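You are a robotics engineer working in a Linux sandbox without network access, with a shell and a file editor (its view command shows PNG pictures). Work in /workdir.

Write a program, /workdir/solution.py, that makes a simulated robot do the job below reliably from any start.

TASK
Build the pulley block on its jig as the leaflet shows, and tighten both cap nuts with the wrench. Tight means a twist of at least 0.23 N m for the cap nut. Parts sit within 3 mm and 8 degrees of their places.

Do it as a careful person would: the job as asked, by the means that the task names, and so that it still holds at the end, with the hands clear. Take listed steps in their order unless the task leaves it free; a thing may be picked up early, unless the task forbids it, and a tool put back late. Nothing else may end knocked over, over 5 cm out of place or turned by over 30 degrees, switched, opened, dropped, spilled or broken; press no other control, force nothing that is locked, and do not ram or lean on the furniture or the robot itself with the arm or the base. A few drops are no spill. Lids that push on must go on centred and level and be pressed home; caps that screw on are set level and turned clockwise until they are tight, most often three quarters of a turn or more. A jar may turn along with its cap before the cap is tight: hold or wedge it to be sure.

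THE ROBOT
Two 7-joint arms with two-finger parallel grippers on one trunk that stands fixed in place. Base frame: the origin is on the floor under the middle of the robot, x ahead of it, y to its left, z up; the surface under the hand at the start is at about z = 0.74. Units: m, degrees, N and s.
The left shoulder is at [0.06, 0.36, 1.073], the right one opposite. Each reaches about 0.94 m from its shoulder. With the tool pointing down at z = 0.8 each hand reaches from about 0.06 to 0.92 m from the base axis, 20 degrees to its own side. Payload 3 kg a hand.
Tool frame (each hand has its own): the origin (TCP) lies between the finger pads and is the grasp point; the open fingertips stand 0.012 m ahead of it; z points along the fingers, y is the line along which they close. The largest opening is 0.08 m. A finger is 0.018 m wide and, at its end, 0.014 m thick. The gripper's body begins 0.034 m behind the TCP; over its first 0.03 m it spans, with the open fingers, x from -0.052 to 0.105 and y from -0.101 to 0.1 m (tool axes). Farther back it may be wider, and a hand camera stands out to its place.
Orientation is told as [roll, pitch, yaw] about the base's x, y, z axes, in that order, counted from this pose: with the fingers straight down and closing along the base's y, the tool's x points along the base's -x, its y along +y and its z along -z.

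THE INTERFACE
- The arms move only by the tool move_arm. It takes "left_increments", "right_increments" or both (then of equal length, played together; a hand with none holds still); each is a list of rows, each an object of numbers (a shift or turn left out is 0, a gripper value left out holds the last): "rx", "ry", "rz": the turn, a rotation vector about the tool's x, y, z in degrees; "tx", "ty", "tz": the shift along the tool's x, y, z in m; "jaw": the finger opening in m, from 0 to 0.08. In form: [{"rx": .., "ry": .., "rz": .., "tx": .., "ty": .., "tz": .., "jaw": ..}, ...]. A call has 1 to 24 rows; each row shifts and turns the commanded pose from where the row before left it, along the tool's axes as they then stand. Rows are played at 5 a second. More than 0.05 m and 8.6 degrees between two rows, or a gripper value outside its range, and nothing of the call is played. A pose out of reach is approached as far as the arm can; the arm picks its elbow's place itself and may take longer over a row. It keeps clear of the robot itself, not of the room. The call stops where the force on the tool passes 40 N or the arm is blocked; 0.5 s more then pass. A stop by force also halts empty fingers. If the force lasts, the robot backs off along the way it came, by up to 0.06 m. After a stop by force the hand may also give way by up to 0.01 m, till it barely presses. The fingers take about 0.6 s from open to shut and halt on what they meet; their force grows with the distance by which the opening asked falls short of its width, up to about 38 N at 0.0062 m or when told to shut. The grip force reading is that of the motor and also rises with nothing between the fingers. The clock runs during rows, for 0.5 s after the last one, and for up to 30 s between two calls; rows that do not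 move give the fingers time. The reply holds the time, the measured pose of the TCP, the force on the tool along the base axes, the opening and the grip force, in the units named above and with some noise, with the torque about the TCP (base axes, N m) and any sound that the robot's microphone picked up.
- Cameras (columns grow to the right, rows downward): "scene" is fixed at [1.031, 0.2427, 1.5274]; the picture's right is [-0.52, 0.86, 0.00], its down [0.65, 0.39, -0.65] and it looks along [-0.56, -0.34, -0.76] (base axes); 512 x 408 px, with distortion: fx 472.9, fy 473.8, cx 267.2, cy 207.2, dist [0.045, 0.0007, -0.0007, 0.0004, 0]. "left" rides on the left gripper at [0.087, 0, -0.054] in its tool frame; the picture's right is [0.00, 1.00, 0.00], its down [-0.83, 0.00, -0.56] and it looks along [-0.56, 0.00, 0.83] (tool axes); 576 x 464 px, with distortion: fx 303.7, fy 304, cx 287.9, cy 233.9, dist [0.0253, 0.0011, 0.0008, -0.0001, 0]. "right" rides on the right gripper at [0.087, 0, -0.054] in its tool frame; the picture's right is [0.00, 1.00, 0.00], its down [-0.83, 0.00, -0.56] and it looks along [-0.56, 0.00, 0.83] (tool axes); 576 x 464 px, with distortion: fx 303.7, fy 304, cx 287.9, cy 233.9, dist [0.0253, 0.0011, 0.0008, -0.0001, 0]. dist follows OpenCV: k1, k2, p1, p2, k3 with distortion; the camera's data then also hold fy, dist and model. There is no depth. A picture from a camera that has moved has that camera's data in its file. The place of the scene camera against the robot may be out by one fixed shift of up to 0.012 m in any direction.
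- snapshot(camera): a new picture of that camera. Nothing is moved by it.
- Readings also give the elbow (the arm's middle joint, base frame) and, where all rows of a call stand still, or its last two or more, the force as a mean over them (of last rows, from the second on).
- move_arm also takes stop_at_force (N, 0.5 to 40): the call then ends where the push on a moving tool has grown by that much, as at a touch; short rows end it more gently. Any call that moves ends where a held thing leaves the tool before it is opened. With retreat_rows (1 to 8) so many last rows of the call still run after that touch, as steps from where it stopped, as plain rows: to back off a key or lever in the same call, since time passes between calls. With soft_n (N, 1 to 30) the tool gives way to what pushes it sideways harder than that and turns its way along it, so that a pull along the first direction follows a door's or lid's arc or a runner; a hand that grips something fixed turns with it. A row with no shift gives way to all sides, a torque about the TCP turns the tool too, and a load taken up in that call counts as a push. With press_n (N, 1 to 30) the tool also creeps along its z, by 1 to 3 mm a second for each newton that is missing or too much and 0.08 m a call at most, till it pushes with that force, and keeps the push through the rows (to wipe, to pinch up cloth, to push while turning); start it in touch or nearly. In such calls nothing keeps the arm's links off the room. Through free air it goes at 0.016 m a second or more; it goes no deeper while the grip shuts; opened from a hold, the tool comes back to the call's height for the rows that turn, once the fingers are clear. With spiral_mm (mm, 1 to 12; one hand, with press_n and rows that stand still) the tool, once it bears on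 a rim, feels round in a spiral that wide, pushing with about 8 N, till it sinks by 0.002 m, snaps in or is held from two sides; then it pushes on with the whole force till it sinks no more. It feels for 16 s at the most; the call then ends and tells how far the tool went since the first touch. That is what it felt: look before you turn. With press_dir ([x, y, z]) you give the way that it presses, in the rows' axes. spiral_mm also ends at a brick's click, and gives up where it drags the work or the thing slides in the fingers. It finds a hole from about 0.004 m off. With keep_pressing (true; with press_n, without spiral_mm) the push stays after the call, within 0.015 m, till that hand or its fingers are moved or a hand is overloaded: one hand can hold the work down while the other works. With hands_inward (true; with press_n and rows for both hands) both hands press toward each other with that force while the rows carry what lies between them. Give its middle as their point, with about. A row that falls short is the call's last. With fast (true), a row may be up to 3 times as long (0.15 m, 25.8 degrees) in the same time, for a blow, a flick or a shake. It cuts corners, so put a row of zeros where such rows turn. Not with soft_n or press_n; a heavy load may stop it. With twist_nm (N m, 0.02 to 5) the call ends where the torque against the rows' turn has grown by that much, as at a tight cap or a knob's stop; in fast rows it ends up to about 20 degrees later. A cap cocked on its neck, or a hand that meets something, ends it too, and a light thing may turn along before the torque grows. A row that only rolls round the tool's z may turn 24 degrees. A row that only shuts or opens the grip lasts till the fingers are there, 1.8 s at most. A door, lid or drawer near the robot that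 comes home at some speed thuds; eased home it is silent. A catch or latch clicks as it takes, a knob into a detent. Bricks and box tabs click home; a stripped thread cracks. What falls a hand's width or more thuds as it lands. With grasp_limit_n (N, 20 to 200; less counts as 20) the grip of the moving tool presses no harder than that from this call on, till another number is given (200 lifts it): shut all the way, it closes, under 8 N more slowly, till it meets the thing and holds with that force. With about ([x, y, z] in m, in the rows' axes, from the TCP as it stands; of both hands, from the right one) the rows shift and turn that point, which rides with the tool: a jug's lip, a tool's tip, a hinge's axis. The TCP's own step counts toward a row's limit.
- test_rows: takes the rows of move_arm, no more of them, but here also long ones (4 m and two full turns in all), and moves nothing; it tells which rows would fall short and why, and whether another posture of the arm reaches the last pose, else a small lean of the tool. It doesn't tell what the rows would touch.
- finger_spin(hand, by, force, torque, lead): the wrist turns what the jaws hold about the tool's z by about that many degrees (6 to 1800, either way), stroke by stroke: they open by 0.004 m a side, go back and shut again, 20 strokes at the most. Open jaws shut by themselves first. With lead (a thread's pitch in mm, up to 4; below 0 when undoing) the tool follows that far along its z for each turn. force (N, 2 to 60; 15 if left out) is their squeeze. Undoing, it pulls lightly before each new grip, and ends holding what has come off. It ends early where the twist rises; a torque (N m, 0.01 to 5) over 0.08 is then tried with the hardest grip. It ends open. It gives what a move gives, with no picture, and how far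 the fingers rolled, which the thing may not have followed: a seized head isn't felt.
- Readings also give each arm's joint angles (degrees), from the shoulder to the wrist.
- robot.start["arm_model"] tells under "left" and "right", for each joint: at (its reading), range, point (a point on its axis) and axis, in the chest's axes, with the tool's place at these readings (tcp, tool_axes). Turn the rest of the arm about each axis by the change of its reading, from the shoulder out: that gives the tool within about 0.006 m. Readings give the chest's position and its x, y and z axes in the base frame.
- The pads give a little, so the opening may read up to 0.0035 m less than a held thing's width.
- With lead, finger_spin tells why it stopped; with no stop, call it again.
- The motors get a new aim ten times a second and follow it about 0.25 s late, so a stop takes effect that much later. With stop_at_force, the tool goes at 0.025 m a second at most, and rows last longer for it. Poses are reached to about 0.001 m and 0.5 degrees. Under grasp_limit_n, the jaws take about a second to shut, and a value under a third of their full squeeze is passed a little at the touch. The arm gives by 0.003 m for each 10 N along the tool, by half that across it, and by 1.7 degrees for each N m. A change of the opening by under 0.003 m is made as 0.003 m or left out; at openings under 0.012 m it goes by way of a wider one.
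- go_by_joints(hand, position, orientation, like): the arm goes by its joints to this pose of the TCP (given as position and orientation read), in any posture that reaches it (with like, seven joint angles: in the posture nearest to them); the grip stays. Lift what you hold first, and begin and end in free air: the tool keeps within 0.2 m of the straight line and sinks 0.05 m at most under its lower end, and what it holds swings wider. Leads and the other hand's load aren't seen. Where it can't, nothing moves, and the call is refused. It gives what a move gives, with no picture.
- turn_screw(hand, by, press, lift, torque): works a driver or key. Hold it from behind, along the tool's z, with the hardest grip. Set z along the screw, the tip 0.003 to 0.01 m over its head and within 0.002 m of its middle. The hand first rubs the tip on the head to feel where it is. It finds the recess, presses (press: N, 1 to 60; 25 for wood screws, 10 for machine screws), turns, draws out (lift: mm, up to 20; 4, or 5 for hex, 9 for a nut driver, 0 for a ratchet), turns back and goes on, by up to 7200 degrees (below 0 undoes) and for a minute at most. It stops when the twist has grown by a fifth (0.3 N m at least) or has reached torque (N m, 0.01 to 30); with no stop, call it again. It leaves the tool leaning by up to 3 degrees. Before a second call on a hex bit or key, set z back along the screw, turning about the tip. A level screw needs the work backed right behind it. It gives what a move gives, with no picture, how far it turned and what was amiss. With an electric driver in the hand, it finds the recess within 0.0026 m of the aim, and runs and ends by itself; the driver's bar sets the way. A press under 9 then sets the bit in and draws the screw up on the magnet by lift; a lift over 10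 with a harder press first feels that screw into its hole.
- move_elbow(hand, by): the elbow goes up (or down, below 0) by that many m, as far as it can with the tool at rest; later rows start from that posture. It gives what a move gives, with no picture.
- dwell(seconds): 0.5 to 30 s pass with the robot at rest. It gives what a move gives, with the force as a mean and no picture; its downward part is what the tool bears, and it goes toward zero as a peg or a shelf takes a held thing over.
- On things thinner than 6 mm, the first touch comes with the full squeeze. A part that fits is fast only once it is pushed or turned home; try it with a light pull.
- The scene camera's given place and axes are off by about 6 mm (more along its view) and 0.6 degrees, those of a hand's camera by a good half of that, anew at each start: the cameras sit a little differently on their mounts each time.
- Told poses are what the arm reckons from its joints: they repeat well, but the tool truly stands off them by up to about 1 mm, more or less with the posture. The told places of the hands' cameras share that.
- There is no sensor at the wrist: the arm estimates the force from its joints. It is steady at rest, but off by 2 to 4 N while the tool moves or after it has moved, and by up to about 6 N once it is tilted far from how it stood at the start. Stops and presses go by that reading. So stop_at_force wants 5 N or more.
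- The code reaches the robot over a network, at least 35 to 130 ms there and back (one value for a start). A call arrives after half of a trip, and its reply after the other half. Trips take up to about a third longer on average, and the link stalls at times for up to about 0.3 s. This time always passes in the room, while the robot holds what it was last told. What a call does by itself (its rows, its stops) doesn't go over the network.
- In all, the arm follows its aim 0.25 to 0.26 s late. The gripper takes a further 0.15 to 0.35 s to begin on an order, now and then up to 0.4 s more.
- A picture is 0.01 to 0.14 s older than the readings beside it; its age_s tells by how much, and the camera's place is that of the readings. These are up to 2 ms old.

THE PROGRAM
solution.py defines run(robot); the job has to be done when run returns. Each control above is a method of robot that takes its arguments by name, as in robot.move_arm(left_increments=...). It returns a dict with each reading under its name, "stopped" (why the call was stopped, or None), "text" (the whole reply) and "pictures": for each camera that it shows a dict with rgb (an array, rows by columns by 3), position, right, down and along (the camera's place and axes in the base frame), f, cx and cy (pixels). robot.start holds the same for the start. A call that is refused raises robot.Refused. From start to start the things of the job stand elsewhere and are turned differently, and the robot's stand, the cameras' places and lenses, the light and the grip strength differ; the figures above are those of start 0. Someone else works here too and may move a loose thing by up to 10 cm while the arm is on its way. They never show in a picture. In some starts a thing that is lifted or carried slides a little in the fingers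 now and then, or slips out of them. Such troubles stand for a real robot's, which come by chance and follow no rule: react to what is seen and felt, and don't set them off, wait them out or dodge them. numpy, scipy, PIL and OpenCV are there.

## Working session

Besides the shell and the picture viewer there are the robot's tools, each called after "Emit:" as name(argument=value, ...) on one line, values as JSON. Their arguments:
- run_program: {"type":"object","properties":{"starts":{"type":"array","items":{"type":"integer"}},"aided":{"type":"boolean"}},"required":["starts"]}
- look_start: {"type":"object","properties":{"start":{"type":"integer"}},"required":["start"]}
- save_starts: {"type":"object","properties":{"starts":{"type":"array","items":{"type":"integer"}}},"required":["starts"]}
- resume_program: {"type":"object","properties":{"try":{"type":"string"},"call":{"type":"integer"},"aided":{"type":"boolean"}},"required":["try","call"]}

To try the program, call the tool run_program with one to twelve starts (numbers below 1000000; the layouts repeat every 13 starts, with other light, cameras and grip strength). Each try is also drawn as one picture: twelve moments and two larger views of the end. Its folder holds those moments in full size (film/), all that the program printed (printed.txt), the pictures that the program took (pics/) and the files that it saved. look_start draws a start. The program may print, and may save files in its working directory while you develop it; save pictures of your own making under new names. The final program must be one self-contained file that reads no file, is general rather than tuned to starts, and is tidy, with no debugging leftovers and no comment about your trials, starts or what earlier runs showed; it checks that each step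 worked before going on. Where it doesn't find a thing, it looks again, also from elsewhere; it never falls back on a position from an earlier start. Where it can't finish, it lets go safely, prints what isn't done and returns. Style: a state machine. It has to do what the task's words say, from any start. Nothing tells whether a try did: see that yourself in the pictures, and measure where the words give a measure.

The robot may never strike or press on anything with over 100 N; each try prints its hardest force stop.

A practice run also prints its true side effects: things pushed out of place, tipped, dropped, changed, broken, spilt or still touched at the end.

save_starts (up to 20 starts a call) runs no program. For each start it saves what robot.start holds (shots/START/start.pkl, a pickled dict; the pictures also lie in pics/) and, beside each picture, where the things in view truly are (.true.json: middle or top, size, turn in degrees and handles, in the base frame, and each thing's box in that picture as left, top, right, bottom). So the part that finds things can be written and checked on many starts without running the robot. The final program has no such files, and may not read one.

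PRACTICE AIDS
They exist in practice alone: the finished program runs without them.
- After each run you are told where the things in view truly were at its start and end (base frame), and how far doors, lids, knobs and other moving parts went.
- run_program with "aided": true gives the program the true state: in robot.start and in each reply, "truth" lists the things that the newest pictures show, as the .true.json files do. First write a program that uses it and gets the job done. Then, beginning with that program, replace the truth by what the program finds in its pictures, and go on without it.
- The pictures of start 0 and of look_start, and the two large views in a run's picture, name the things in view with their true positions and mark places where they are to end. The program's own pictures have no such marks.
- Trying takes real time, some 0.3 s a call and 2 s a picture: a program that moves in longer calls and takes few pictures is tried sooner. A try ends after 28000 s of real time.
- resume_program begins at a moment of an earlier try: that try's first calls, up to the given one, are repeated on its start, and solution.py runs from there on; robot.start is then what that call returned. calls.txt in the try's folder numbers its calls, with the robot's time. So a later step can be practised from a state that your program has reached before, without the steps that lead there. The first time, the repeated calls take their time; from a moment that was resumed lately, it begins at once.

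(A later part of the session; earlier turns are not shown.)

```bash
cd /workdir && cat src/c_vision.py src/d_finding.py
```

```text
# ---------------------------------------------------------------------------
# Pictures, and fitting shapes to their edges
# ---------------------------------------------------------------------------

SIGHT_STEPS = 0.7 * MM * 1.22 ** np.arange(27)


class View:
    """A picture and the pose of its camera."""

    def __init__(self, picture, camera, tool=None, opening=None):
        self.rgb = np.asarray(picture["rgb"], np.float32)
        self.smooth = cv2.GaussianBlur(self.rgb, (0, 0), 0.8)
        self.size = np.array(self.rgb.shape[1::-1])
        self.focal = np.array([picture["f"], picture.get("fy", picture["f"])], float)
        self.centre = np.array([picture["cx"], picture["cy"]], float)
        self.lens = np.array(picture.get("dist", np.zeros(5)), float)
        self.camera, self.tool, self.opening = camera, tool, opening

    def pixels(self, points):
        """Where points that are given in the camera's frame show."""
        flat = np.clip(points[..., :2] / np.maximum(points[..., 2:], 1e-3), -3, 3)
        x, y = flat[..., 0], flat[..., 1]
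        k1, k2, p1, p2, k3 = self.lens
        r2 = x * x + y * y
        gain = 1 + r2 * (k1 + r2 * (k2 + r2 * k3))
        bent = np.stack([x * gain + 2 * p1 * x * y + p2 * (r2 + 2 * x * x),
                         y * gain + 2 * p2 * x * y + p1 * (r2 + 2 * y * y)], -1)
        return bent * self.focal + self.centre

    def project(self, points):
        return self.pixels(apply(inverse(self.camera), points))

    def on_level(self, pixels, height):
        """The points at this height that show at these pixels."""
        flat = (np.asarray(pixels, float) - self.centre) / self.focal
        rays = np.concatenate([flat, np.ones_like(flat[..., :1])], -1)
        for _ in range(4):
            rays[..., :2] += flat - (self.pixels(rays) - self.centre) / self.focal
        rays = rays @ self.camera[:3, :3].T
        eye = self.camera[:3, 3]
        return eye + rays * ((height - eye[2]) / np.minimum(rays[..., 2:], -1e-3))

    def inside(self, pixels, border=3):
        return np.all((pixels > border) & (pixels < self.size - 1 - border), axis=-1)

    def fingers(self):
        return [] if self.tool is None else fingers_at(self.tool, self.opening)

    @cached_property
    def contrast(self):
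        """For each pixel, how the colour changes: the terms xx, xy, yy."""
        dx, dy = (cv2.Sobel(self.smooth, -1, *order) / 8 for order in ((1, 0), (0, 1)))
        return np.dstack([np.sum(a * b, -1) for a, b in ((dx, dx), (dx, dy), (dy, dy))])

    @cached_property
    def grain(self):
        """The change of colour per pixel that noise and wood grain make."""
        return float(np.sqrt(np.median(self.contrast[..., 0] + self.contrast[..., 2]))) + 0.3

    @cached_property
    def colours(self):
        """For each class of colour, how surely each pixel is of it; the wood is the reference."""
        logs = np.log(self.smooth + 10)
        tones = np.dstack([logs[..., 0] - logs[..., 1], logs[..., 2] - logs[..., 1], logs.mean(-1)])
        warmth = tones[..., 0] - tones[..., 1]
        woody = (warmth > 0.3) & (warmth < 0.85) & (tones[..., 0] < 0.35)
        red, blue, light = np.moveaxis(tones - np.median(tones[woody] if woody.any() else tones,
                                                         axis=0), -1, 0)
        wood = ramp(np.hypot(red, blue), 0.24, 0.12)
        plain = cv2.erode(np.float32(wood > 0.1), np.ones((3, 3)))
        near, far = (light - cv2.GaussianBlur(light * plain, (0, 0), blur)
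                     / (cv2.GaussianBlur(plain, (0, 0), blur) + 0.01) for blur in (7, 20))
        grey = ramp(blue - red, 0.13, 0.3) * ramp(blue - red, 1.1, 0.8)
        return {"wood": wood * ramp(far, -0.85, -0.55),
                "light wood": plain * ramp(near, 0.05, 0.2),
                "grey": grey,
                "pale": grey * ramp(far, -0.45, -0.2),
                "dark": ramp(blue - red, 0.05, 0.2) * ramp(far, -0.1, -0.4),
                "yellow": ramp(-blue, 0.1, 0.3) * ramp(red, 0.6, 0.45),
                "red": ramp(red, 0.35, 0.55)}

    def silhouette(self, bodies, grow=2):
        """A mask of where these bodies (shape, pose) show."""
        mask = np.zeros(self.rgb.shape[:2], np.uint8)
        for shape, pose in bodies:
            for corners in shape.corners:
                outline = cv2.convexHull(self.project(apply(pose, corners)).astype(np.int32))
                cv2.fillConvexPoly(mask, outline, 1)
        return cv2.dilate(mask, np.ones((2 * grow + 1,) * 2, np.uint8)) > 0


def ramp(values, zero, one):
    return np.clip((values - zero) / (one - zero), 0, 1).astype(np.float32)


def sample(image, pixels):
    count = pixels.size // 2
    rows = np.resize(pixels.astype(np.float32), (count // 1000 + 1, 1000, 2))
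    values = cv2.remap(image, rows, None, cv2.INTER_LINEAR, borderMode=cv2.BORDER_REPLICATE)
    return values.reshape(-1, *image.shape[2:])[:count].reshape(pixels.shape[:-1] + image.shape[2:])


def hidden(points, eye, bodies, depth=0.3 * MM):
    """Which points have one of the bodies (shape, pose) between them and the eye."""
    sight = points[:, None] + unit(eye - points)[:, None] * SIGHT_STEPS[:, None]
    covered = np.zeros(len(points), bool)
    for shape, pose in bodies:
        covered |= (shape.distance(apply(inverse(pose), sight), 2 * MM) < -depth).any(1)
    return covered


def visible_edges(view, shape, pose, screens=()):
    """Edge points in sight (shape's frame), their pixels and their normals in the picture."""
    eye = view.camera[:3, 3]
    points, ways = shape.edges(apply(inverse(pose), eye))
    placed = apply(pose, points)
    pixels = view.project(placed)
    runs = view.project(apply(pose, points + ways * MM)) - pixels
    keep = view.inside(pixels) & (np.linalg.norm(runs, axis=1) > 0.1)
    keep[keep] = ~hidden(placed[keep], eye, [(shape, pose)])
    keep[keep] = ~hidden(placed[keep], eye, screens, depth=0.0)
    return points[keep], pixels[keep], unit(runs[keep, ::-1] * [1, -1])


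def scan(view, shape, poses, screens=()):
    """How well the shape's edges lie on the picture's, at each of some similar poses."""
    points, _, normals = visible_edges(view, shape, poses[len(poses) // 2], screens)
    if len(points) < 8:
        return np.zeros(len(poses))
    skip = len(points) // 120 + 1
    points, (x, y) = points[::skip], normals[::skip].T.astype(np.float32)
    pixels = view.pixels(apply((inverse(view.camera) @ poses).astype(np.float32),
                               points.astype(np.float32)))
    xx, xy, yy = np.moveaxis(sample(view.contrast, pixels), -1, 0)
    across = np.maximum(xx * x * x + 2 * xy * x * y + yy * y * y, 0)
    excess = np.maximum(np.sqrt(across) - np.sqrt(np.maximum(xx + yy - across, 0)), 0)
    return np.mean(excess / (excess + 2 * view.grain), axis=1)


def nearest_edges(view, pixels, normals, span):
    """For each pixel: how far along its normal the picture has an edge, and how clear that is."""
    steps = np.arange(-span - 1.5, span + 1.6, 0.5)
    lines = pixels[:, None] + normals[:, None] * steps[:, None]
    beside = normals[:, None, ::-1] * [1.2, -1.2]
    colours = sum(sample(view.smooth, lines + k * beside) for k in (-1, 0, 1)) / 3
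    change = np.linalg.norm(colours[:, 2:] - colours[:, :-2], axis=-1)
    before, middle, after = change[:, :-2], change[:, 1:-1], change[:, 2:]
    clear = middle ** 2 / (middle ** 2 + (3 * view.grain) ** 2)
    merit = np.sqrt(middle) * clear * np.exp(-0.5 * (steps[2:-2] / (0.6 * span)) ** 2)
    merit *= (middle >= before) & (middle >= after)
    best = np.arange(len(pixels)), merit.argmax(1)
    bend = np.maximum(2 * middle[best] - before[best] - after[best], 1e-6)
    offsets = steps[2:-2][best[1]] + np.clip(0.25 * (after[best] - before[best]) / bend, -0.5, 0.5)
    return offsets, clear[best] * (merit[best] > 0)


def fit(arrange, spread, spans=(6, 4, 3, 2, 2)):
    """Finds the parameters with which shapes lie on the edges of pictures.

    arrange(parameters) lists (view, camera, shape, pose, screens); spread tells how far each
    parameter may be from zero. Returns the parameters and the share of edges that were found.
    """
    spread = np.asarray(spread, float)
    free = np.flatnonzero(spread)
    values, share = np.zeros(len(spread)), 0.0
    for span in spans:
        found = []
        for view, camera, shape, pose, screens in arrange(values):
            view.camera = camera
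            points, pixels, normals = visible_edges(view, shape, pose, screens)
            offsets, clear = (nearest_edges(view, pixels, normals, span) if len(points)
                              else np.zeros((2, 0)))
            found.append((points, normals, np.sum(pixels * normals, 1) + offsets, clear))
        clear = np.concatenate([entry[3] for entry in found])
        if len(clear) < 8:
            return values, 0.0

        def misses(trial):
            return np.concatenate([
                np.sum(view.pixels(apply(inverse(camera) @ pose, points)) * normals, 1) - aims
                for (view, camera, _, pose, _), (points, normals, aims, _)
                in zip(arrange(trial), found)])

        miss = misses(values)
        slopes = np.stack([(misses(values + 0.01 * row) - miss) / 0.01
                           for row in np.diag(spread)[free]], 1)
        step = np.zeros(len(free))
        for width in (span, span / 2, span / 3, span / 3):
            weights = clear / (1 + ((miss + slopes @ step) / width) ** 2) ** 2
            step = -np.linalg.solve(slopes.T * weights @ slopes + np.eye(len(free)),
                                    slopes.T @ (weights * miss) + values[free] / spread[free])
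        values[free] += step * spread[free]
        share = float(np.mean(clear * np.exp(-0.5 * (miss + slopes @ step) ** 2)))
    return values, share


def locate(views, shape, pose, search, spread, axes=np.eye(3), screens=(), liking=0.0):
    """Finds a shape near a pose: first on a grid that reaches as far as `search`, then finely.

    Both `search` and `spread` are a shift and a turn about the shape's middle, in these axes;
    `liking` favours the given pose. Returns the pose and the share of the edges that were found.
    """
    middle = np.mean(shape.bounds, axis=0)
    frame = pose_of(axes, apply(pose, middle))
    rest = inverse(frame) @ pose
    screens = [[*view.fingers(), *screens] for view in views]
    if np.any(search):
        gap = 2 * min(np.linalg.norm(view.camera[:3, 3] - frame[:3, 3]) / view.focal[0]
                      for view in views)
        angle = min(np.degrees(1.3 * gap / np.linalg.norm(shape.hull - middle, axis=1).max()), 6)
        steps = grid_of(search, [gap] * 3 + [angle] * 3)
        poses = frame @ steps_as_poses(steps)
        scores = sum(scan(view, shape, poses @ rest, cover) for view, cover in zip(views, screens))
        scores = scores * (1 - liking * np.linalg.norm(steps / np.add(search, 1e-9), axis=1))
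        frame = poses[np.argmax(scores)]
    step, share = fit(lambda step: [(view, view.camera, shape, nudged(frame, step) @ rest, cover)
                                    for view, cover in zip(views, screens)], spread, (4, 3, 2, 2))
    return nudged(frame, step) @ rest, share


# ---------------------------------------------------------------------------
# Finding things on the table
# ---------------------------------------------------------------------------

AREA = np.array([[0.1, -0.7], [1.25, 0.6]])     # the corners of the region that is mapped
MOSAIC_CELL = 2 * MM
SMALL = 25 * MM         # a small part extends less than this from its middle


def round_kernel(across):
    return cv2.getStructuringElement(cv2.MORPH_ELLIPSE, (across, across))


def value_at(grid, points, cell=MOSAIC_CELL):
    """What a map holds under these points."""
    cells = ((points[..., :2] - AREA[0].astype(np.float32)) / cell + 0.5).astype(np.int32)
    return grid[np.clip(cells[..., 1], 0, grid.shape[0] - 1),
                np.clip(cells[..., 0], 0, grid.shape[1] - 1)]


def in_frame(frame, grid):
    """The x and y of a level grid's cells in another frame."""
    x, y = np.moveaxis((grid - frame[:2, 3]) @ frame[:2, :2], -1, 0)
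    return x, y


class Mosaic:
    """Several views laid over each other, as a map of the table."""

    GRID = np.float32(np.dstack(np.meshgrid(*(np.arange(*ends, MOSAIC_CELL) for ends in AREA.T))))

    def __init__(self, views, screens=()):
        self.views, self.screens, self.layouts = views, [], {}
        self.clear = [np.float32(~view.silhouette(view.fingers())) for view in views]
        self.cover(screens)

    def cover(self, bodies):
        """Leaves out what these bodies hide."""
        self.screens += bodies
        for view, clear in zip(self.views, self.clear):
            clear[view.silhouette(bodies)] = 0

    def layout(self, level):
        """For each view, where it shows the cells at this level, and how much it counts."""
        if level not in self.layouts:
            points = np.dstack([self.GRID, np.full_like(self.GRID[..., 0], TABLE + level)])
            self.layouts[level] = []
            for view in self.views:
                seen = apply(inverse(view.camera).astype(np.float32), points)
                pixels = view.pixels(seen).astype(np.float32)
                self.layouts[level].append((pixels, view.inside(pixels) / np.sum(seen ** 2, -1) ** 2))
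        return self.layouts[level]

    def map(self, colour, level, unseen=0.0):
        total, weights = 1e-3 * unseen, 1e-3
        for view, clear, (pixels, weight) in zip(self.views, self.clear, self.layout(level)):
            weight = weight * sample(clear, pixels)
            total, weights = total + weight * sample(view.colours[colour], pixels), weights + weight
        return total / weights

    def bare(self, places, level):
        """For places at a level: whether any view sees past them to the wood."""
        points = np.concatenate([places, np.full_like(places[..., :1], TABLE + level)], -1)
        past = False
        for view, clear in zip(self.views, self.clear):
            pixels = view.project(points)
            wood = cv2.erode(view.colours["wood"] * clear, np.ones((3, 3)))
            past = past | (view.inside(pixels) & (sample(wood, pixels) > 0.7))
        return past

    def matches(self, shape, rest, colour, level, yaws, allowed=1.0, least=0.3, most=6, alone=False):
        """The likeliest poses (and their scores) of a shape of one colour that rests so.

        The shape has to stand out from what is around it; if it is alone, that is wood.
        """
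        inner = self.map(colour, level)
        maps = inner, 1 - self.map("wood", level, unseen=1.0) if alone else inner
        stencils = footprint(shape, rest)
        half = len(stencils[0]) // 2
        best, best_yaw = np.zeros((2, *inner.shape))
        for yaw in yaws:
            turning = cv2.getRotationMatrix2D((half, half), -float(yaw), 1)
            inside, around = (cv2.filter2D(layer, -1, cv2.warpAffine(stencil, turning, stencil.shape))
                              for layer, stencil in zip(maps, stencils))
            score = (inside - around) * allowed
            best_yaw[score > best] = yaw
            best = np.maximum(best, score)
        found = []
        while len(found) < most and best.max() > least:
            cell = np.unravel_index(best.argmax(), best.shape)
            pose = shift(*self.GRID[cell], TABLE) @ turn(z=best_yaw[cell]) @ rest
            found.append((pose, float(best[cell])))
            cv2.circle(best, (int(cell[1]), int(cell[0])), max(int(half * 0.8), 7), 0, -1)
        return found

    def views_of(self, shape, pose, count=3):
        """The nearest views that show most of a shape."""
        points = apply(pose, shape.hull[::len(shape.hull) // 40 + 1])
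        merits = []
        for view, clear in zip(self.views, self.clear):
            pixels = view.project(points)
            shown = np.mean(view.inside(pixels) * sample(clear, pixels))
            merits.append(shown ** 3 / np.linalg.norm(view.camera[:3, 3] - points.mean(0)))
        order = np.argsort(merits)[::-1][:count]
        return [self.views[k] for k in order if merits[k] >= 0.4 * merits[order[0]]]


def footprint(shape, rest):
    """Two stencils: what a resting shape covers, and a band around that."""
    points = apply(rest, shape.hull)
    half = int(np.linalg.norm(points[:, :2], axis=1).max() / MOSAIC_CELL) + 6
    x, y = np.meshgrid(*[np.arange(-half, half + 1) * MOSAIC_CELL] * 2)
    gaps = np.min([shape.distance(apply(inverse(rest), np.dstack([x, y, np.full_like(x, z)])))
                   for z in np.linspace(points[:, 2].min(), points[:, 2].max(), 9)[1:-1]], axis=0)
    return [np.float32(mask / mask.sum()) for mask in (gaps < 0, (gaps > 3 * MM) & (gaps < 9 * MM))]


def level_search(reach, angle):
    return [reach, reach, 0, 0, 0, angle]


def about_middle(shape, pose, yaw):
    """The pose turned about the vertical through the shape's middle."""
    middle = apply(pose, np.mean(shape.bounds, axis=0))
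    return shift(*middle) @ turn(z=yaw) @ shift(*-middle) @ pose


def labels_in_front(view, jig):
    """The jig's pose, or the one half a turn from it: whichever puts the labels where they show."""
    spots = np.array([[x, -38, 8.5] for x in (-54, -44, -28, -18, 18, 28, 44, 54)]) * MM
    return max((jig, jig @ turn(z=180)),
               key=lambda pose: sample(view.smooth, view.project(apply(pose, spots))).mean())


def find_jig(views):
    """The jig's pose, roughly: a yellow plate with a base, labels and studs. Or None."""
    found = []
    for view in views:
        for seed, _ in Mosaic([view]).matches(PLATE, EYE, "yellow", 24 * MM, range(0, 180, 8),
                                              least=0.2, most=3):
            pose, share = locate([view], JIG, seed, level_search(9 * MM, 8), level_search(3 * MM, 3))
            found.append((labels_in_front(view, pose), share))
    pose, share = max(found, key=lambda entry: entry[1], default=(None, 0))
    return pose if share > 0.52 else None


def find_leaflet(mosaic, jig):
    """The pose of the leaflet, a pale sheet whose foot runs behind the jig. Or None."""
    x, y = in_frame(jig, mosaic.GRID)
    behind = (np.hypot(x, y) < 0.27) & (y > 0.03)
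    yaws = heading(jig[:, 0]) + np.arange(-40, 41, 2)
    for seed, _ in mosaic.matches(LEAFLET_FOOT, EYE, "grey", 6 * MM, yaws, behind, 0.15, most=1):
        return locate(mosaic.views, LEAFLET, seed, [0, 8 * MM, 0, 0, 0, 1.5], level_search(4 * MM, 1),
                      seed[:3, :3], mosaic.screens)[0]
    return None


def calibrate(views, jig):
    """Finds how the camera sits on the hand, and the jig, from views of the jig and the fingers.

    Returns the mount, the jig's pose and the share of the edges that were found.
    """
    marks = [finger_marks(view.opening) for view in views]
    shifts = steps_as_poses(grid_of([7 * MM, 7 * MM, 15 * MM, 0, 0, 0], [0.8 * MM] * 2 + [MM] * 4))
    scores = 0
    for view, mark in zip(views, marks):
        view.camera = view.tool @ CAMERA_MOUNT
        scores = scores + scan(view, mark, view.camera @ shifts @ inverse(CAMERA_MOUNT))
    mount = CAMERA_MOUNT @ inverse(shifts[np.argmax(scores)])
    for view in views:
        view.camera = view.tool @ mount
    jig = locate(views[:2], JIG, jig, level_search(40 * MM, 4), level_search(3 * MM, 3))[0]
    jig = labels_in_front(views[0], jig)

    def arrange(values):
        cameras = [view.tool @ nudged(mount, values[:6]) for view in views]
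        return ([(view, camera, JIG, nudged(jig, values[6:12]), view.fingers())
                 for view, camera in zip(views, cameras)]
                + [(view, camera, mark, view.tool @ shift(*values[12:]), ())
                   for view, camera, mark in zip(views, cameras, marks)])

    values, share = fit(arrange, [2 * MM] * 3 + [0.5] * 3 + level_search(2 * MM, 2) + [0.5 * MM] * 3)
    return nudged(mount, values[:6]), nudged(jig, values[6:12]), share


def find_table(mosaic, jig):
    """A mask of the table top: it ends where the wood ends, in front of the jig and to its sides."""
    x, y = in_frame(jig, mosaic.GRID)
    wood = mosaic.map("wood", 0.0, unseen=-1.0)

    def up_to_edge(along, band):
        counted = band & (wood > -0.01) & (along > 0)
        bins = np.rint(along[counted] / (4 * MM)).astype(int)
        shares = np.r_[np.bincount(bins, wood[counted]) / (np.bincount(bins) + 1e-6), 0]
        return along < (28 + np.argmax(shares[30:] < 0.55)) * 4 * MM

    front = up_to_edge(-y, abs(x) < 0.3)
    return front & up_to_edge(x, front & (y < 0.05)) & up_to_edge(-x, front & (y < 0.05))


def refine(views, kind, pose, screens, reach, angle):
    """Fits a part that rests near this pose. Returns its pose and the share of its edges found."""
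    turns = 0 if kind.period == 0 and tilt_of(pose) < 45 else 1
    pose, share = locate(views, kind.shape, pose, level_search(reach, angle * turns),
                         [3 * MM, 3 * MM, *kind.play, 4 * turns],
                         turn(z=heading(pose[:, 0]))[:3, :3], screens)
    return shift(z=max(TABLE - apply(pose, kind.shape.hull)[:, 2].min(), 0)) @ pose, share


def colouring(views, kind, pose, screens):
    """How much of a part's outline its colour fills, and how much wood is around it, at best."""
    shares = [(0.0, 0.0)]
    for view in views:
        free = ~view.silhouette([*screens, *view.fingers()])
        inner, near, far = (view.silhouette([(kind.shape, pose)], grow) for grow in (0, 3, 7))
        if (inner & free).any() and (far & ~near & free).any():
            shares.append((view.colours[kind.colour][inner & free].mean(),
                           view.colours["wood"][far & ~near & free].mean()))
    return np.max(shares, axis=0)


def best_fit(views, kind, pose, screens, reach):
    """Like refine(), for a part of which only the outline is known so far."""
    yaws = range(0, 360, 30) if kind is nut else (0, 180) if kind is wrench else (0,)
    starts = [shift(z=rise) @ about_middle(kind.shape, pose, yaw)
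              for yaw in yaws for rise in (0, *kind.rises)]
    angle = 15 if kind.reach < SMALL else 5
    return max((refine(views, kind, start, screens, reach, angle) for start in starts),
               key=lambda entry: entry[1])


def sightings(mosaic, kind, allowed, count):
    """The parts of a kind that the mosaic shows, the clearest first."""
    found = []
    for rest in kind.rests:
        rest = shift(*-Part(kind, rest).middle[:2]) @ rest
        yaws = np.arange(0, 360 if kind.period == 360 else 180,
                         min(np.degrees(6 * MM / kind.reach), 30)) if kind.shows_yaw(rest) else [0]
        for seed, score in mosaic.matches(kind.shape, rest, kind.colour, kind.level, yaws, allowed,
                                          most=count + (3 if kind.reach < SMALL else 1), alone=True):
            views = mosaic.views_of(kind.shape, seed)
            pose, share = best_fit(views, kind, seed, mosaic.screens, 9 * MM)
            fill, wood = colouring(views, kind, pose, mosaic.screens)
            part = Part(kind, pose)
            if share > kind.share and fill > 0.3 and wood > 0.6 and value_at(allowed, part.middle):
                found.append((share + score / 2 + wood, part))
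    return [part for _, part in sorted(found, key=lambda entry: -entry[0])]


def find_parts(mosaic, kinds, allowed):
    """Looks for one part for each of these kinds, and covers in the mosaic those it finds."""
    parts = []
    for kind in filter(kinds.count, KINDS):
        if kind.reach < SMALL:
            bulky = np.uint8(mosaic.map("wood", 8 * MM, unseen=1.0) < 0.5)
            allowed = allowed & (cv2.dilate(cv2.erode(bulky, np.ones((17, 17))), np.ones((21, 21))) == 0)
        chosen = []
        for part in sightings(mosaic, kind, allowed, kinds.count(kind)):
            if all(np.linalg.norm(part.middle - other.middle) > 0.018 for other in parts + chosen):
                chosen.append(part)
        chosen = chosen[:kinds.count(kind)]
        mosaic.cover([part.body for part in chosen])
        parts += chosen
    return parts


def strange_heights(mosaic, allowed, unknown):
    """A map of the heights of what the mosaic shows and has not covered.

    What the views cannot see over, and ground that is unknown, is taken to slope up like a leaflet.
    """
    strange = allowed & (mosaic.map("wood", 0.0, unseen=1.0) < 0.4) & ~mosaic.bare(mosaic.GRID, 0.0)
    strange = cv2.morphologyEx(np.uint8(strange), cv2.MORPH_OPEN, round_kernel(5)) > 0
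    heights = np.zeros(strange.shape, np.float32)
    for level in np.arange(6, 61, 6) * MM:
        heights[strange] = level
        strange[strange] = ~mosaic.bare(mosaic.GRID[strange], level)
    inward = cv2.distanceTransform(np.uint8(strange | unknown), cv2.DIST_L2, 5) * MOSAIC_CELL
    return np.maximum(cv2.dilate(heights, round_kernel(3)),
                      np.minimum(LEAFLET_SLOPE * inward, LEAFLET_TOP))


def leaflet_heights(leaflet, margin, mosaic=None):
    """A map of the leaflet's slope. It goes on to both sides, except where the table is bare."""
    x, y = in_frame(leaflet, Mosaic.GRID)
    heights = (y > -margin) * np.minimum(6 * MM + LEAFLET_SLOPE * (y + margin), LEAFLET_TOP)
    if mosaic is not None:
        columns = np.arange(-0.7, 0.7, MOSAIC_CELL)
        strip = np.dstack(np.meshgrid(columns, np.arange(0, 0.05, MOSAIC_CELL)))
        bare = mosaic.bare(strip @ leaflet[:2, :2].T + leaflet[:2, 3], 0.0).mean(0) > 0.8
        heights *= np.interp(x, columns, ~ndimage.binary_erosion(bare, iterations=2)) > 0
    return heights.astype(np.float32)


def find_in_hand(view, kind, hold, screens=()):
    """The tool's pose in the frame of the part it holds, and the share of edges found."""
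    expected, axes = view.tool @ inverse(hold), view.tool[:3, :3]
    pose, share = locate([view], kind.shape, expected, 0,
                         [1.5 * MM, 0.3 * MM, MM, 0.5, 0.5, 1], axes, screens)
    slipped, better = locate([view], kind.shape, expected, [10 * MM, 0, 10 * MM, 0, 18, 0],
                             [2 * MM, 0.3 * MM, 2 * MM, 3, 3, 3], axes, screens, liking=0.05)
    if better > share + 0.06:
        pose, share = slipped, better
    return inverse(pose) @ view.tool, share


def find_on_stud(views, kind, seat, screens):
    """A part that sits on its stud at or above its seat: its pose, and the share of edges found."""
    half = max(TABLE + STUD_TOP - seat[2, 3], 0) / 2
    turns = {0: 0, 60: 30, 180: 0, 360: 12}[kind.period]
    return locate(views, kind.shape, shift(z=half) @ seat, [0, 0, half + 2 * MM, 0, 0, turns],
                  [0.7 * MM, 0.7 * MM, 2 * MM, 1.5, 1.5, 3 * bool(kind.period)], screens=screens)
```

```bash
cd /workdir && cat src/e_arm.py src/f_bench.py src/g_plan.py
```

```text
# ---------------------------------------------------------------------------
# The arms
# ---------------------------------------------------------------------------

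CAMERA_MOUNT = pose_of(np.array([[0, -0.82708, -0.56208], [1, 0, 0], [0, -0.56208, 0.82708]]),
                       (0.0875, 0, -0.054))
WIDE_OPEN = 0.08
TOUCH_N = 6.5
CRUISE = 55 * MM        # the least height at which anything is moved across the table
ROWS_PER_CALL = 24
LINK_RADIUS = 0.075
AROUND_LINK = unit(np.array([way for way in itertools.product((-1, 0, 1), (-1, 0, 1), (-1, 0))
                             if any(way)], float)) * LINK_RADIUS


class Hindered(Exception):
    """A move ended early: the hand met something, or lost what it held."""


def told_camera(picture):
    axes = np.column_stack([picture["right"], picture["down"], picture["along"]])
    return pose_of(Rotation.from_matrix(axes).as_matrix(), picture["position"])


def lean_and_yaw(tools):
    """Splits the turn of tool poses into a yaw and a lean (a level rotation vector) after it."""
    ahead = tools[:, :3, 2]
    lean = unit(np.cross(-UP, ahead)) * np.degrees(np.arccos(np.clip(-ahead[:, 2:], -1, 1)))
    back = Rotation.from_rotvec(-lean, degrees=True).apply(-tools[:, :3, 0])
    return lean, np.degrees(np.arctan2(back[:, 1], back[:, 0]))


def paced(poses, pace=0.035):
    """Poses, one a row, that follow a path, speeding up and slowing down softly."""
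    steps = np.array([step_between(*pair) for pair in zip(poses, poses[1:])])
    efforts = np.maximum(np.linalg.norm(steps[:, :3], axis=1) / pace,
                         np.linalg.norm(steps[:, 3:], axis=1) / 8) + 1e-9
    ends = np.cumsum(efforts)
    for count in itertools.count(1):
        speeds = np.minimum(np.minimum(np.arange(count) + 1, count - np.arange(count)) / 4, 1)
        if speeds.sum() >= ends[-1]:
            break
    marks = np.cumsum(speeds) / speeds.sum() * ends[-1]
    index = np.minimum(np.searchsorted(ends, marks), len(steps) - 1)
    shares = 1 - (ends[index] - marks) / efforts[index]
    return [nudged(poses[k], steps[k] * share) for k, share in zip(index, shares)]


class Chain:
    """An arm's joints, for telling which poses it reaches with its elbow up."""

    def __init__(self, model, chest):
        self.at, self.range = np.array(model["at"]), np.array(model["range"])
        self.points = apply(chest, model["point"])
        self.axes = unit(np.array(model["axis"]) @ chest[:3, :3].T)
        self.tool = chest @ pose_of(np.array(model["tool_axes"]).T, model["tcp"])
        self.mirror = np.sign(self.axes[0, 2])

    def forward(self, angles):
        """The tool's poses, and a point and the axis of every joint."""
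        poses, points, axes = np.tile(EYE, (len(angles), 1, 1)), [], []
        for point, axis, change in zip(self.points, self.axes, (angles - self.at).T):
            points.append(poses[:, :3, :3] @ point + poses[:, :3, 3])
            axes.append(poses[:, :3, :3] @ axis)
            joint = steps_as_poses(np.c_[np.zeros((len(angles), 3)), np.outer(change, axis)])
            joint[:, :3, 3] = point - joint[:, :3, :3] @ point
            poses = poses @ joint
        return poses @ self.tool, np.stack(points, 1), np.stack(axes, 1)

    def bearing(self, tools):
        way = tools[:, :2, 3] - self.points[0, :2]
        return np.degrees(np.arctan2(way[:, 1], way[:, 0]))

    def stretch(self, places):
        return np.linalg.norm(places - self.points[0, :2], axis=-1)

    def wrist_roll(self, tools):
        """About where the last joint stands at these poses."""
        middle = self.range[6].mean()
        return middle + wrap(self.mirror * (self.bearing(tools) - lean_and_yaw(tools)[1]) - middle)

    def solve(self, tools):
        """For each pose: how awkward it is (inf out of reach), and the elbow and the wrist."""
        angles = np.tile([0.0, 25, 0, 110, 0, 45, 0], (len(tools), 1))
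        angles[:, 0], angles[:, 6] = self.mirror * self.bearing(tools), self.wrist_roll(tools)
        guess, free = angles[:, 6].copy(), [0, 1, 3, 4, 5, 6]
        for _ in range(12):
            poses, points, axes = self.forward(angles)
            turns = Rotation.from_matrix(tools[:, :3, :3] @ poses[:, :3, :3].transpose(0, 2, 1))
            miss = np.c_[tools[:, :3, 3] - poses[:, :3, 3], 0.2 * turns.as_rotvec()]
            slopes = np.dstack([np.cross(axes, poses[:, None, :3, 3] - points), 0.2 * axes])[:, free]
            step = np.linalg.solve(slopes @ slopes.transpose(0, 2, 1) + 2e-4 * np.eye(6),
                                   slopes @ miss[..., None])[..., 0]
            angles[:, free] += np.degrees(step / np.maximum(1, 2 * abs(step).max(1))[:, None])
            angles[:, 3] = np.maximum(angles[:, 3], self.range[3, 0])
        room = np.minimum(angles - self.range[:, 0], self.range[:, 1] - angles).min(1)
        room = np.minimum(room, np.minimum(guess - self.range[6, 0], self.range[6, 1] - guess))
        cost = (np.maximum(35 - room, 0) / 20) ** 2
        cost[(room < 10) | (np.linalg.norm(miss, axis=1) > MM)] = np.inf
        return cost, points[:, 3], points[:, 5]


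class Arm:
    """One arm with its hand and camera."""

    def __init__(self, robot, side, readings):
        self.robot, self.side, self.readings = robot, side, readings
        chest = pose_of(np.array(readings["chest axes"]).T, readings["chest position"])
        self.chain = Chain(readings["arm_model"][side], chest)
        self.home = shift(0.27, 0.5 if side == "left" else -0.5, 1.15) @ DOWN
        self.mount = CAMERA_MOUNT
        self.jig = None     # the jig's pose as this arm reckons it

    def read(self, name):
        return self.readings[f"{self.side}_{name}"]

    @property
    def tool(self):
        axes = Rotation.from_euler("xyz", self.read("orientation"), degrees=True).as_matrix()
        return pose_of(axes, self.read("position")) @ DOWN

    @property
    def opening(self):
        return self.read("width")

    def call(self, control, **arguments):
        """Uses a control of the robot and returns why it stopped, if it did."""
        self.readings.update(getattr(self.robot, control)(**arguments))
        return self.readings["stopped"]

    def play(self, rows, **options):
        """Plays rows of any number. False if they were stopped on the way."""
        return not any(self.call("move_arm", **{f"{self.side}_increments": rows[k:k + ROWS_PER_CALL]},
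                                 **options) for k in range(0, len(rows), ROWS_PER_CALL))

    def follow(self, poses, jaw=None, jaw_row=0, **options):
        """Takes the tool through these poses, one a row. False if it was stopped on the way."""
        steps = [step_between(first, second) for first, second in zip([self.tool, *poses], poses)]
        rows = [dict(zip(("tx", "ty", "tz", "rx", "ry", "rz"), map(float, step))) for step in steps]
        if jaw is not None:
            rows[jaw_row]["jaw"] = float(min(jaw, WIDE_OPEN))
        return self.play(rows + [{}, {}], **options)

    def slide(self, goal, pace=8 * MM, **options):
        """A short, straight move. False if it was stopped on the way."""
        step = step_between(self.tool, goal)
        count = int(max(np.linalg.norm(step[:3]) / pace, np.linalg.norm(step[3:]) / 3)) + 1
        return self.follow([nudged(self.tool, step * k / count) for k in range(1, count + 1)],
                           **options)

    def rise(self, by, **options):
        return self.slide(shift(z=by) @ self.tool, **options)

    def feel(self, height, pace=2.5 * MM):
        """Lowers the tool to a height, or until it touches. Returns how far above that it ended."""
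        self.rise(height - self.tool[2, 3], pace=pace, stop_at_force=TOUCH_N)
        return self.tool[2, 3] - height

    def is_at(self, goal, within, angle):
        miss = step_between(self.tool, goal)
        return np.linalg.norm(miss[:3]) < within and np.linalg.norm(miss[3:]) < angle

    def settle(self, goal):
        """Goes to a pose near by, and makes up for the friction in the joints."""
        for _ in range(4):
            if self.is_at(goal, 0.3 * MM, 0.4) or not self.slide(goal):
                break
        if not self.is_at(goal, 1.5 * MM, 1.5):
            raise Hindered("the hand does not come to rest at its goal")

    def route(self, goal):
        """Closely spaced poses on the direct way to the goal, within the wrist's range."""
        ends = np.array([self.tool, goal])
        leans, yaws = lean_and_yaw(ends)
        rolls = np.array([self.read("joint angles")[6], self.chain.wrist_roll(ends)[1]])
        likely = self.chain.bearing(ends) - self.chain.mirror * rolls
        yaws = likely + wrap(yaws - likely)
        count = int(max(apart(*ends) / (8 * MM), abs(yaws[1] - yaws[0]) / 3,
                        np.linalg.norm(leans[1] - leans[0]) / 3)) + 2
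        turns = np.zeros((count, 6))
        turns[:, 5] = np.linspace(*yaws, count)
        moves = np.c_[np.linspace(*ends[:, :3, 3], count), np.linspace(*leans, count)]
        return steps_as_poses(moves) @ steps_as_poses(turns) @ DOWN

    def travel(self, goal, relief, load=np.zeros((0, 3)), jaw=None):
        """Goes up, across and down to the goal, keeping the hand and its load over everything."""
        poses = self.route(goal)
        points = np.vstack([hand_points(self.opening, self.opening if jaw is None else jaw), load])
        lowest = apply(poses, points)[..., 2].min(1)
        needed = np.maximum(relief.lift(poses, points, roomy=True) + 8 * MM,
                            TABLE + CRUISE - lowest)
        count = np.arange(len(poses))
        ahead = np.maximum(abs(count - count[:, None]) - 2, 0) * 6 * MM
        poses[:, 2, 3] += np.maximum((needed - ahead).max(1), 0)
        rising, across, sinking = map(paced, ([self.tool, poses[0]], poses, [poses[-1], goal]))
        if not self.follow(rising + across + sinking, jaw, len(rising)):
            raise Hindered(self.readings["stopped"])
        self.raise_elbow()
        if not self.is_at(goal, 6 * MM, 4):
            raise Hindered("the hand fell short of its goal")

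    def raise_elbow(self):
        """Brings the elbow back up where it has wandered to one side."""
        cost, elbow, _ = self.chain.solve(self.tool[None])
        if np.isfinite(cost[0]) and elbow[0, 2] - self.read("elbow")[2] > 0.03:
            self.call("move_elbow", hand=self.side, by=float(elbow[0, 2] - self.read("elbow")[2]))

    def set_jaw(self, opening):
        self.play([{"jaw": float(min(opening, WIDE_OPEN))}, {}, {}, {}])

    def look(self):
        picture = self.robot.snapshot(camera=self.side)["pictures"][self.side]
        axes = told_camera(picture)[:3, :3] @ CAMERA_MOUNT[:3, :3].T
        tool = pose_of(Rotation.from_matrix(axes).as_matrix(), self.read("position"))
        return View(picture, tool @ self.mount, tool, self.opening)


# ---------------------------------------------------------------------------
# What stands where
# ---------------------------------------------------------------------------

class Relief:
    """The heights of everything on the table, for keeping the hands clear of it."""

    def __init__(self, ground, bodies):
        ground = ground.repeat(round(MOSAIC_CELL / MM), 0).repeat(round(MOSAIC_CELL / MM), 1)
        heights = np.zeros_like(ground)
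        solids = [apply(pose, corners) for shape, pose in bodies for corners in shape.corners]
        for points in sorted(solids, key=lambda points: points[:, 2].max()):
            outline = cv2.convexHull(np.rint((points[:, :2] - AREA[0]) / MM).astype(np.int32))
            cv2.fillConvexPoly(heights, outline, float(points[:, 2].max() - TABLE))
        heights = np.maximum(heights, ground)
        self.tight, self.roomy = (
            TABLE + cv2.dilate(heights + (heights > 0) * np.float32(over), round_kernel(across))
            for over, across in ((1 * MM, 3), (6 * MM, 15)))

    def under(self, points, roomy=False):
        """How far each point lies under the top of what stands there."""
        return value_at(self.roomy if roomy else self.tight, points, MM) - points[..., 2]

    def lift(self, tools, points, roomy=False):
        """How far each pose has to be raised so that all these points of the hand are clear."""
        return np.concatenate([
            self.under(apply(some, np.float32(points)), roomy).max(1)
            for some in np.array_split(np.float32(tools), len(tools) // 200 + 1)]).astype(float)


class Bench:
    """What is known of the table: the jig, the parts, and the heights of all else."""

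    def __init__(self, jig, leaflet):
        self.jig, self.leaflet = jig, leaflet
        self.ground = leaflet_heights(leaflet, 30 * MM)
        self.top = self.rails = np.zeros_like(self.ground)
        self.loose, self.mounted = [], []

    def move_jig(self, jig):
        for part in self.mounted:
            part.pose = jig @ inverse(self.jig) @ part.pose
        self.jig = jig

    def with_mounted(self, parts):
        """The bench as it will be once these parts are on the jig."""
        later = copy.copy(self)
        later.mounted = self.mounted + parts
        return later

    def assembly(self, without=None):
        return [(JIG, self.jig)] + [part.body for part in self.mounted if part is not without]

    def bodies(self, without=None):
        return self.assembly(without) + [part.body for part in self.loose if part is not without]

    def relief(self, without=None):
        return Relief(self.ground, self.bodies(without))

    def update(self, views, kinds, allowed):
        """Maps the table anew from these views, looking for one loose part of each kind listed."""
        mosaic = Mosaic(views, self.assembly())
        leaflet = find_leaflet(mosaic, self.jig)
        self.leaflet = self.leaflet if leaflet is None else leaflet
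        self.top = find_table(mosaic, self.jig)
        in_front = in_frame(self.leaflet, mosaic.GRID)[1] < 0
        self.loose = find_parts(mosaic, kinds, self.top & in_front & allowed)
        slope = leaflet_heights(self.leaflet, 2 * MM, mosaic)
        unseen = sum(weight for _, weight in mosaic.layout(0.0)) == 0
        self.ground = np.maximum(slope, strange_heights(
            mosaic, self.top & (leaflet_heights(self.leaflet, 6 * MM, mosaic) == 0),
            unseen & (in_frame(self.jig, mosaic.GRID)[1] > 0.1) & (slope == 0)))
        self.rails = mosaic.map("light wood", RAIL_HEIGHT)
        self.top &= ~unseen

    def free_spots(self, kind, arms):
        """For spots of bare wood, the handiest first: the poses in which a part can lie there."""
        bare = (self.top & (cv2.blur(self.rails, (3, 3)) < 0.3)
                & (self.relief().tight[::2, ::2] < TABLE + MM))
        room = cv2.distanceTransform(np.uint8(bare), cv2.DIST_L2, 5) * MOSAIC_CELL
        spots = Mosaic.GRID[::10, ::10][room[::10, ::10] > 0.025]
        stretch = np.max([arm.chain.stretch(spots) for arm in arms], axis=0)
        cost = (np.linalg.norm(spots - self.jig[:2, 3], axis=1) + 2 * np.maximum(stretch - 0.72, 0)
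                - 3 * np.minimum(value_at(room, spots), 0.05))
        lying = np.array([turn(z=yaw) @ shift(*-Part(kind, rest).middle[:2]) @ rest
                          for rest in kind.rests for yaw in ALL_ROUND])
        for spot in spots[np.argsort(cost)]:
            poses = shift(*spot, TABLE) @ lying
            poses = poses[value_at(room, apply(poses, kind.shape.hull)).min(1) > 0.016]
            if len(poses):
                yield poses


# ---------------------------------------------------------------------------
# Planning: where to look from, how to take a part, and how to set it down
# ---------------------------------------------------------------------------

BITE = 5 * MM           # how far ahead of the TCP the pads take hold
PLAY = 9 * MM           # by how much the fingers open wider than what they take
PITCHES = np.arange(-45, 46, 7.5)
ROLLS = 0, -7, 7, -14, 14, -21, 21


@dataclass(eq=False)
class Target:
    """Where a part is to go."""
    poses: np.ndarray           # any of these will do
    leeway: float = 10 * MM     # how far above its pose the part may be let go
    firm: bool = False          # whether it takes a firm grip
    swing: tuple = (0,)         # the yaws through which the part has to pass there
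    load: np.ndarray = None     # the points of the part that have to stay clear of things


@dataclass(eq=False)
class Pick:
    arm: Arm
    tool: np.ndarray
    grip: Grip
    firm: bool
    cost: float


def awkwardness(arm, tools, relief, headroom=0.0):
    """How hard the arm finds each pose: inf if it is out of reach or a link would hit something."""
    cost, elbows, wrists = arm.chain.solve(tools)
    if headroom:
        cost = np.maximum(cost, arm.chain.solve(shift(z=headroom) @ tools)[0])
    spine = np.stack([wrists + share * (elbows - wrists) for share in (0, 0.2, 0.4, 0.7)], 1)
    links = (spine[:, :, None] + AROUND_LINK).reshape(len(tools), -1, 3)
    return np.where(relief.under(links, roomy=True).max(1) > 0, np.inf, cost)


def viewpoint(arm, target, distance, relief, yaw, pitch):
    """The pose from which an arm best sees a point, and its cost.

    The wishes are a distance, a yaw from the arm's bearing, and a pitch that steepens the view.
    """
    options = np.array(list(itertools.product(range(-75, 181, 15), range(-30, 31, 15), (1, 1.3, 1.7))))
    bearing = arm.chain.bearing(shift(*target)[None])[0]
    tools = np.array([turn(z=bearing + arm.chain.mirror * a) @ DOWN @ turn(y=b) for a, b, _ in options])
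    aims = apply(CAMERA_MOUNT, np.outer(options[:, 2] * distance, turn(x=5)[:3, 2]))
    tools[:, :3, 3] = target - np.einsum("nij,nj->ni", tools[:, :3, :3], aims)
    cost = awkwardness(arm, tools, relief) + abs(options - [yaw, pitch, 1]) @ [1 / 40, 1 / 20, 4]
    cost[relief.lift(tools, hand_points(WIDE_OPEN), roomy=True) > -12 * MM] = np.inf
    return tools[np.argmin(cost)], cost.min()


def picks(arms, part, bench, firm):
    """The ways in which the arms can take a part, the best first."""
    relief, others = bench.relief(), bench.relief(without=part)
    found = []
    for grip in part.kind.grips:
        frame = part.pose @ grip.frame
        slant = abs(90 - tilt_of(frame @ turn(x=90)))
        if slant > 20 or (firm and not grip.firm):
            continue
        leans = np.array(list(itertools.product(ROLLS[:1] if firm or part.kind.period == 0 else ROLLS,
                                                PITCHES)))
        upright = shift(*frame[:3, 3]) @ turn(z=heading(frame[:, 1]) - 90) @ DOWN
        tools = np.array([upright @ turn(x=roll) @ turn(y=pitch) @ shift(z=-BITE)
                          for roll, pitch in leans])
        points = hand_points(grip.width + PLAY)
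        lifts = relief.lift(tools, points)
        tools[:, 2, 3] += np.clip(lifts + 1.5 * MM, 0, np.maximum(lifts, 5.5 * MM))
        tips = apply(tools, hand_points(grip.width + PLAY, grip.width)[len(HAND_BULK):])
        on_rails = value_at(bench.rails, tips) * (tips[..., 2] < TABLE + RAIL_HEIGHT + MM)
        costs = (grip.cost + slant / 5 + abs(leans) @ [1 / 7, 1 / 20] + 0.05 * on_rails.sum(1)
                 + (others.lift(tools, points, roomy=True) > 2 * MM))
        found += [(tool, grip, grip.firm and roll == 0, cost) for tool, (roll, _), cost, lift
                  in zip(tools, leans, costs, lifts) if lift < 6 * MM]
    if not found:
        return []
    tools = np.array([entry[0] for entry in found])
    ways = [Pick(arm, tool, grip, is_firm, cost + extra) for arm in arms
            for (tool, grip, is_firm, cost), extra in zip(found, awkwardness(arm, tools, relief, 0.08))
            if np.isfinite(extra)]
    return sorted(ways, key=lambda way: way.cost)


def placings(arm, hold, width, target, relief):
    """The ways to set a held part down, the best first: cost, the part's pose, how far above it.

    `hold` is the tool's pose in the part's frame.
    """
    leans = 180 - tilt_of(target.poses @ hold)
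    poses, costs = target.poses[leans < 62], leans[leans < 62] / 20
    if not len(poses):
        return []
    points = hand_points(width, width + PLAY)
    if target.load is not None:
        points = np.vstack([points, apply(inverse(hold), target.load)])
    lifts = np.zeros(len(poses))
    for yaw in target.swing:
        tools = poses @ turn(z=yaw) @ hold
        lifts = np.maximum(lifts, relief.lift(tools, points))
        tools[:, 2, 3] += lifts
        costs += (awkwardness(arm, tools, relief, 0.07)
                  + (relief.lift(tools, HAND_BULK, roomy=True) > 0)) / len(target.swing)
    costs += np.where(lifts <= target.leeway, lifts / 0.02, np.inf)
    return [(costs[k], poses[k], lifts[k]) for k in np.argsort(costs) if np.isfinite(costs[k])]


def direct_pick(ways, part, target, relief):
    """Of these ways to take a part, the best after which it can go straight to its target."""
    best, least = None, np.inf
    for way in ways:
        if way.cost >= least:
            break
        if way.firm or not target.firm:
            ends = placings(way.arm, inverse(part.pose) @ way.tool, way.grip.width, target, relief)
            if ends and way.cost + ends[0][0] < least:
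                best, least = way, way.cost + ends[0][0]
    return best


def stopover(arm, arms, part, hold, width, target, bench):
    """A pose on the table for a held part, from which a new grip takes it to its target. Or None."""
    relief = bench.relief(without=part)
    ends = (end for poses in itertools.islice(bench.free_spots(part.kind, arms), 60)
            for end in placings(arm, hold, width, Target(poses), relief)[:6:2])
    for _, pose, _ in itertools.islice(ends, 12):
        moved = Part(part.kind, pose)
        if direct_pick(picks(arms, moved, bench, target.firm), moved, target, relief):
            return pose
    return None
```

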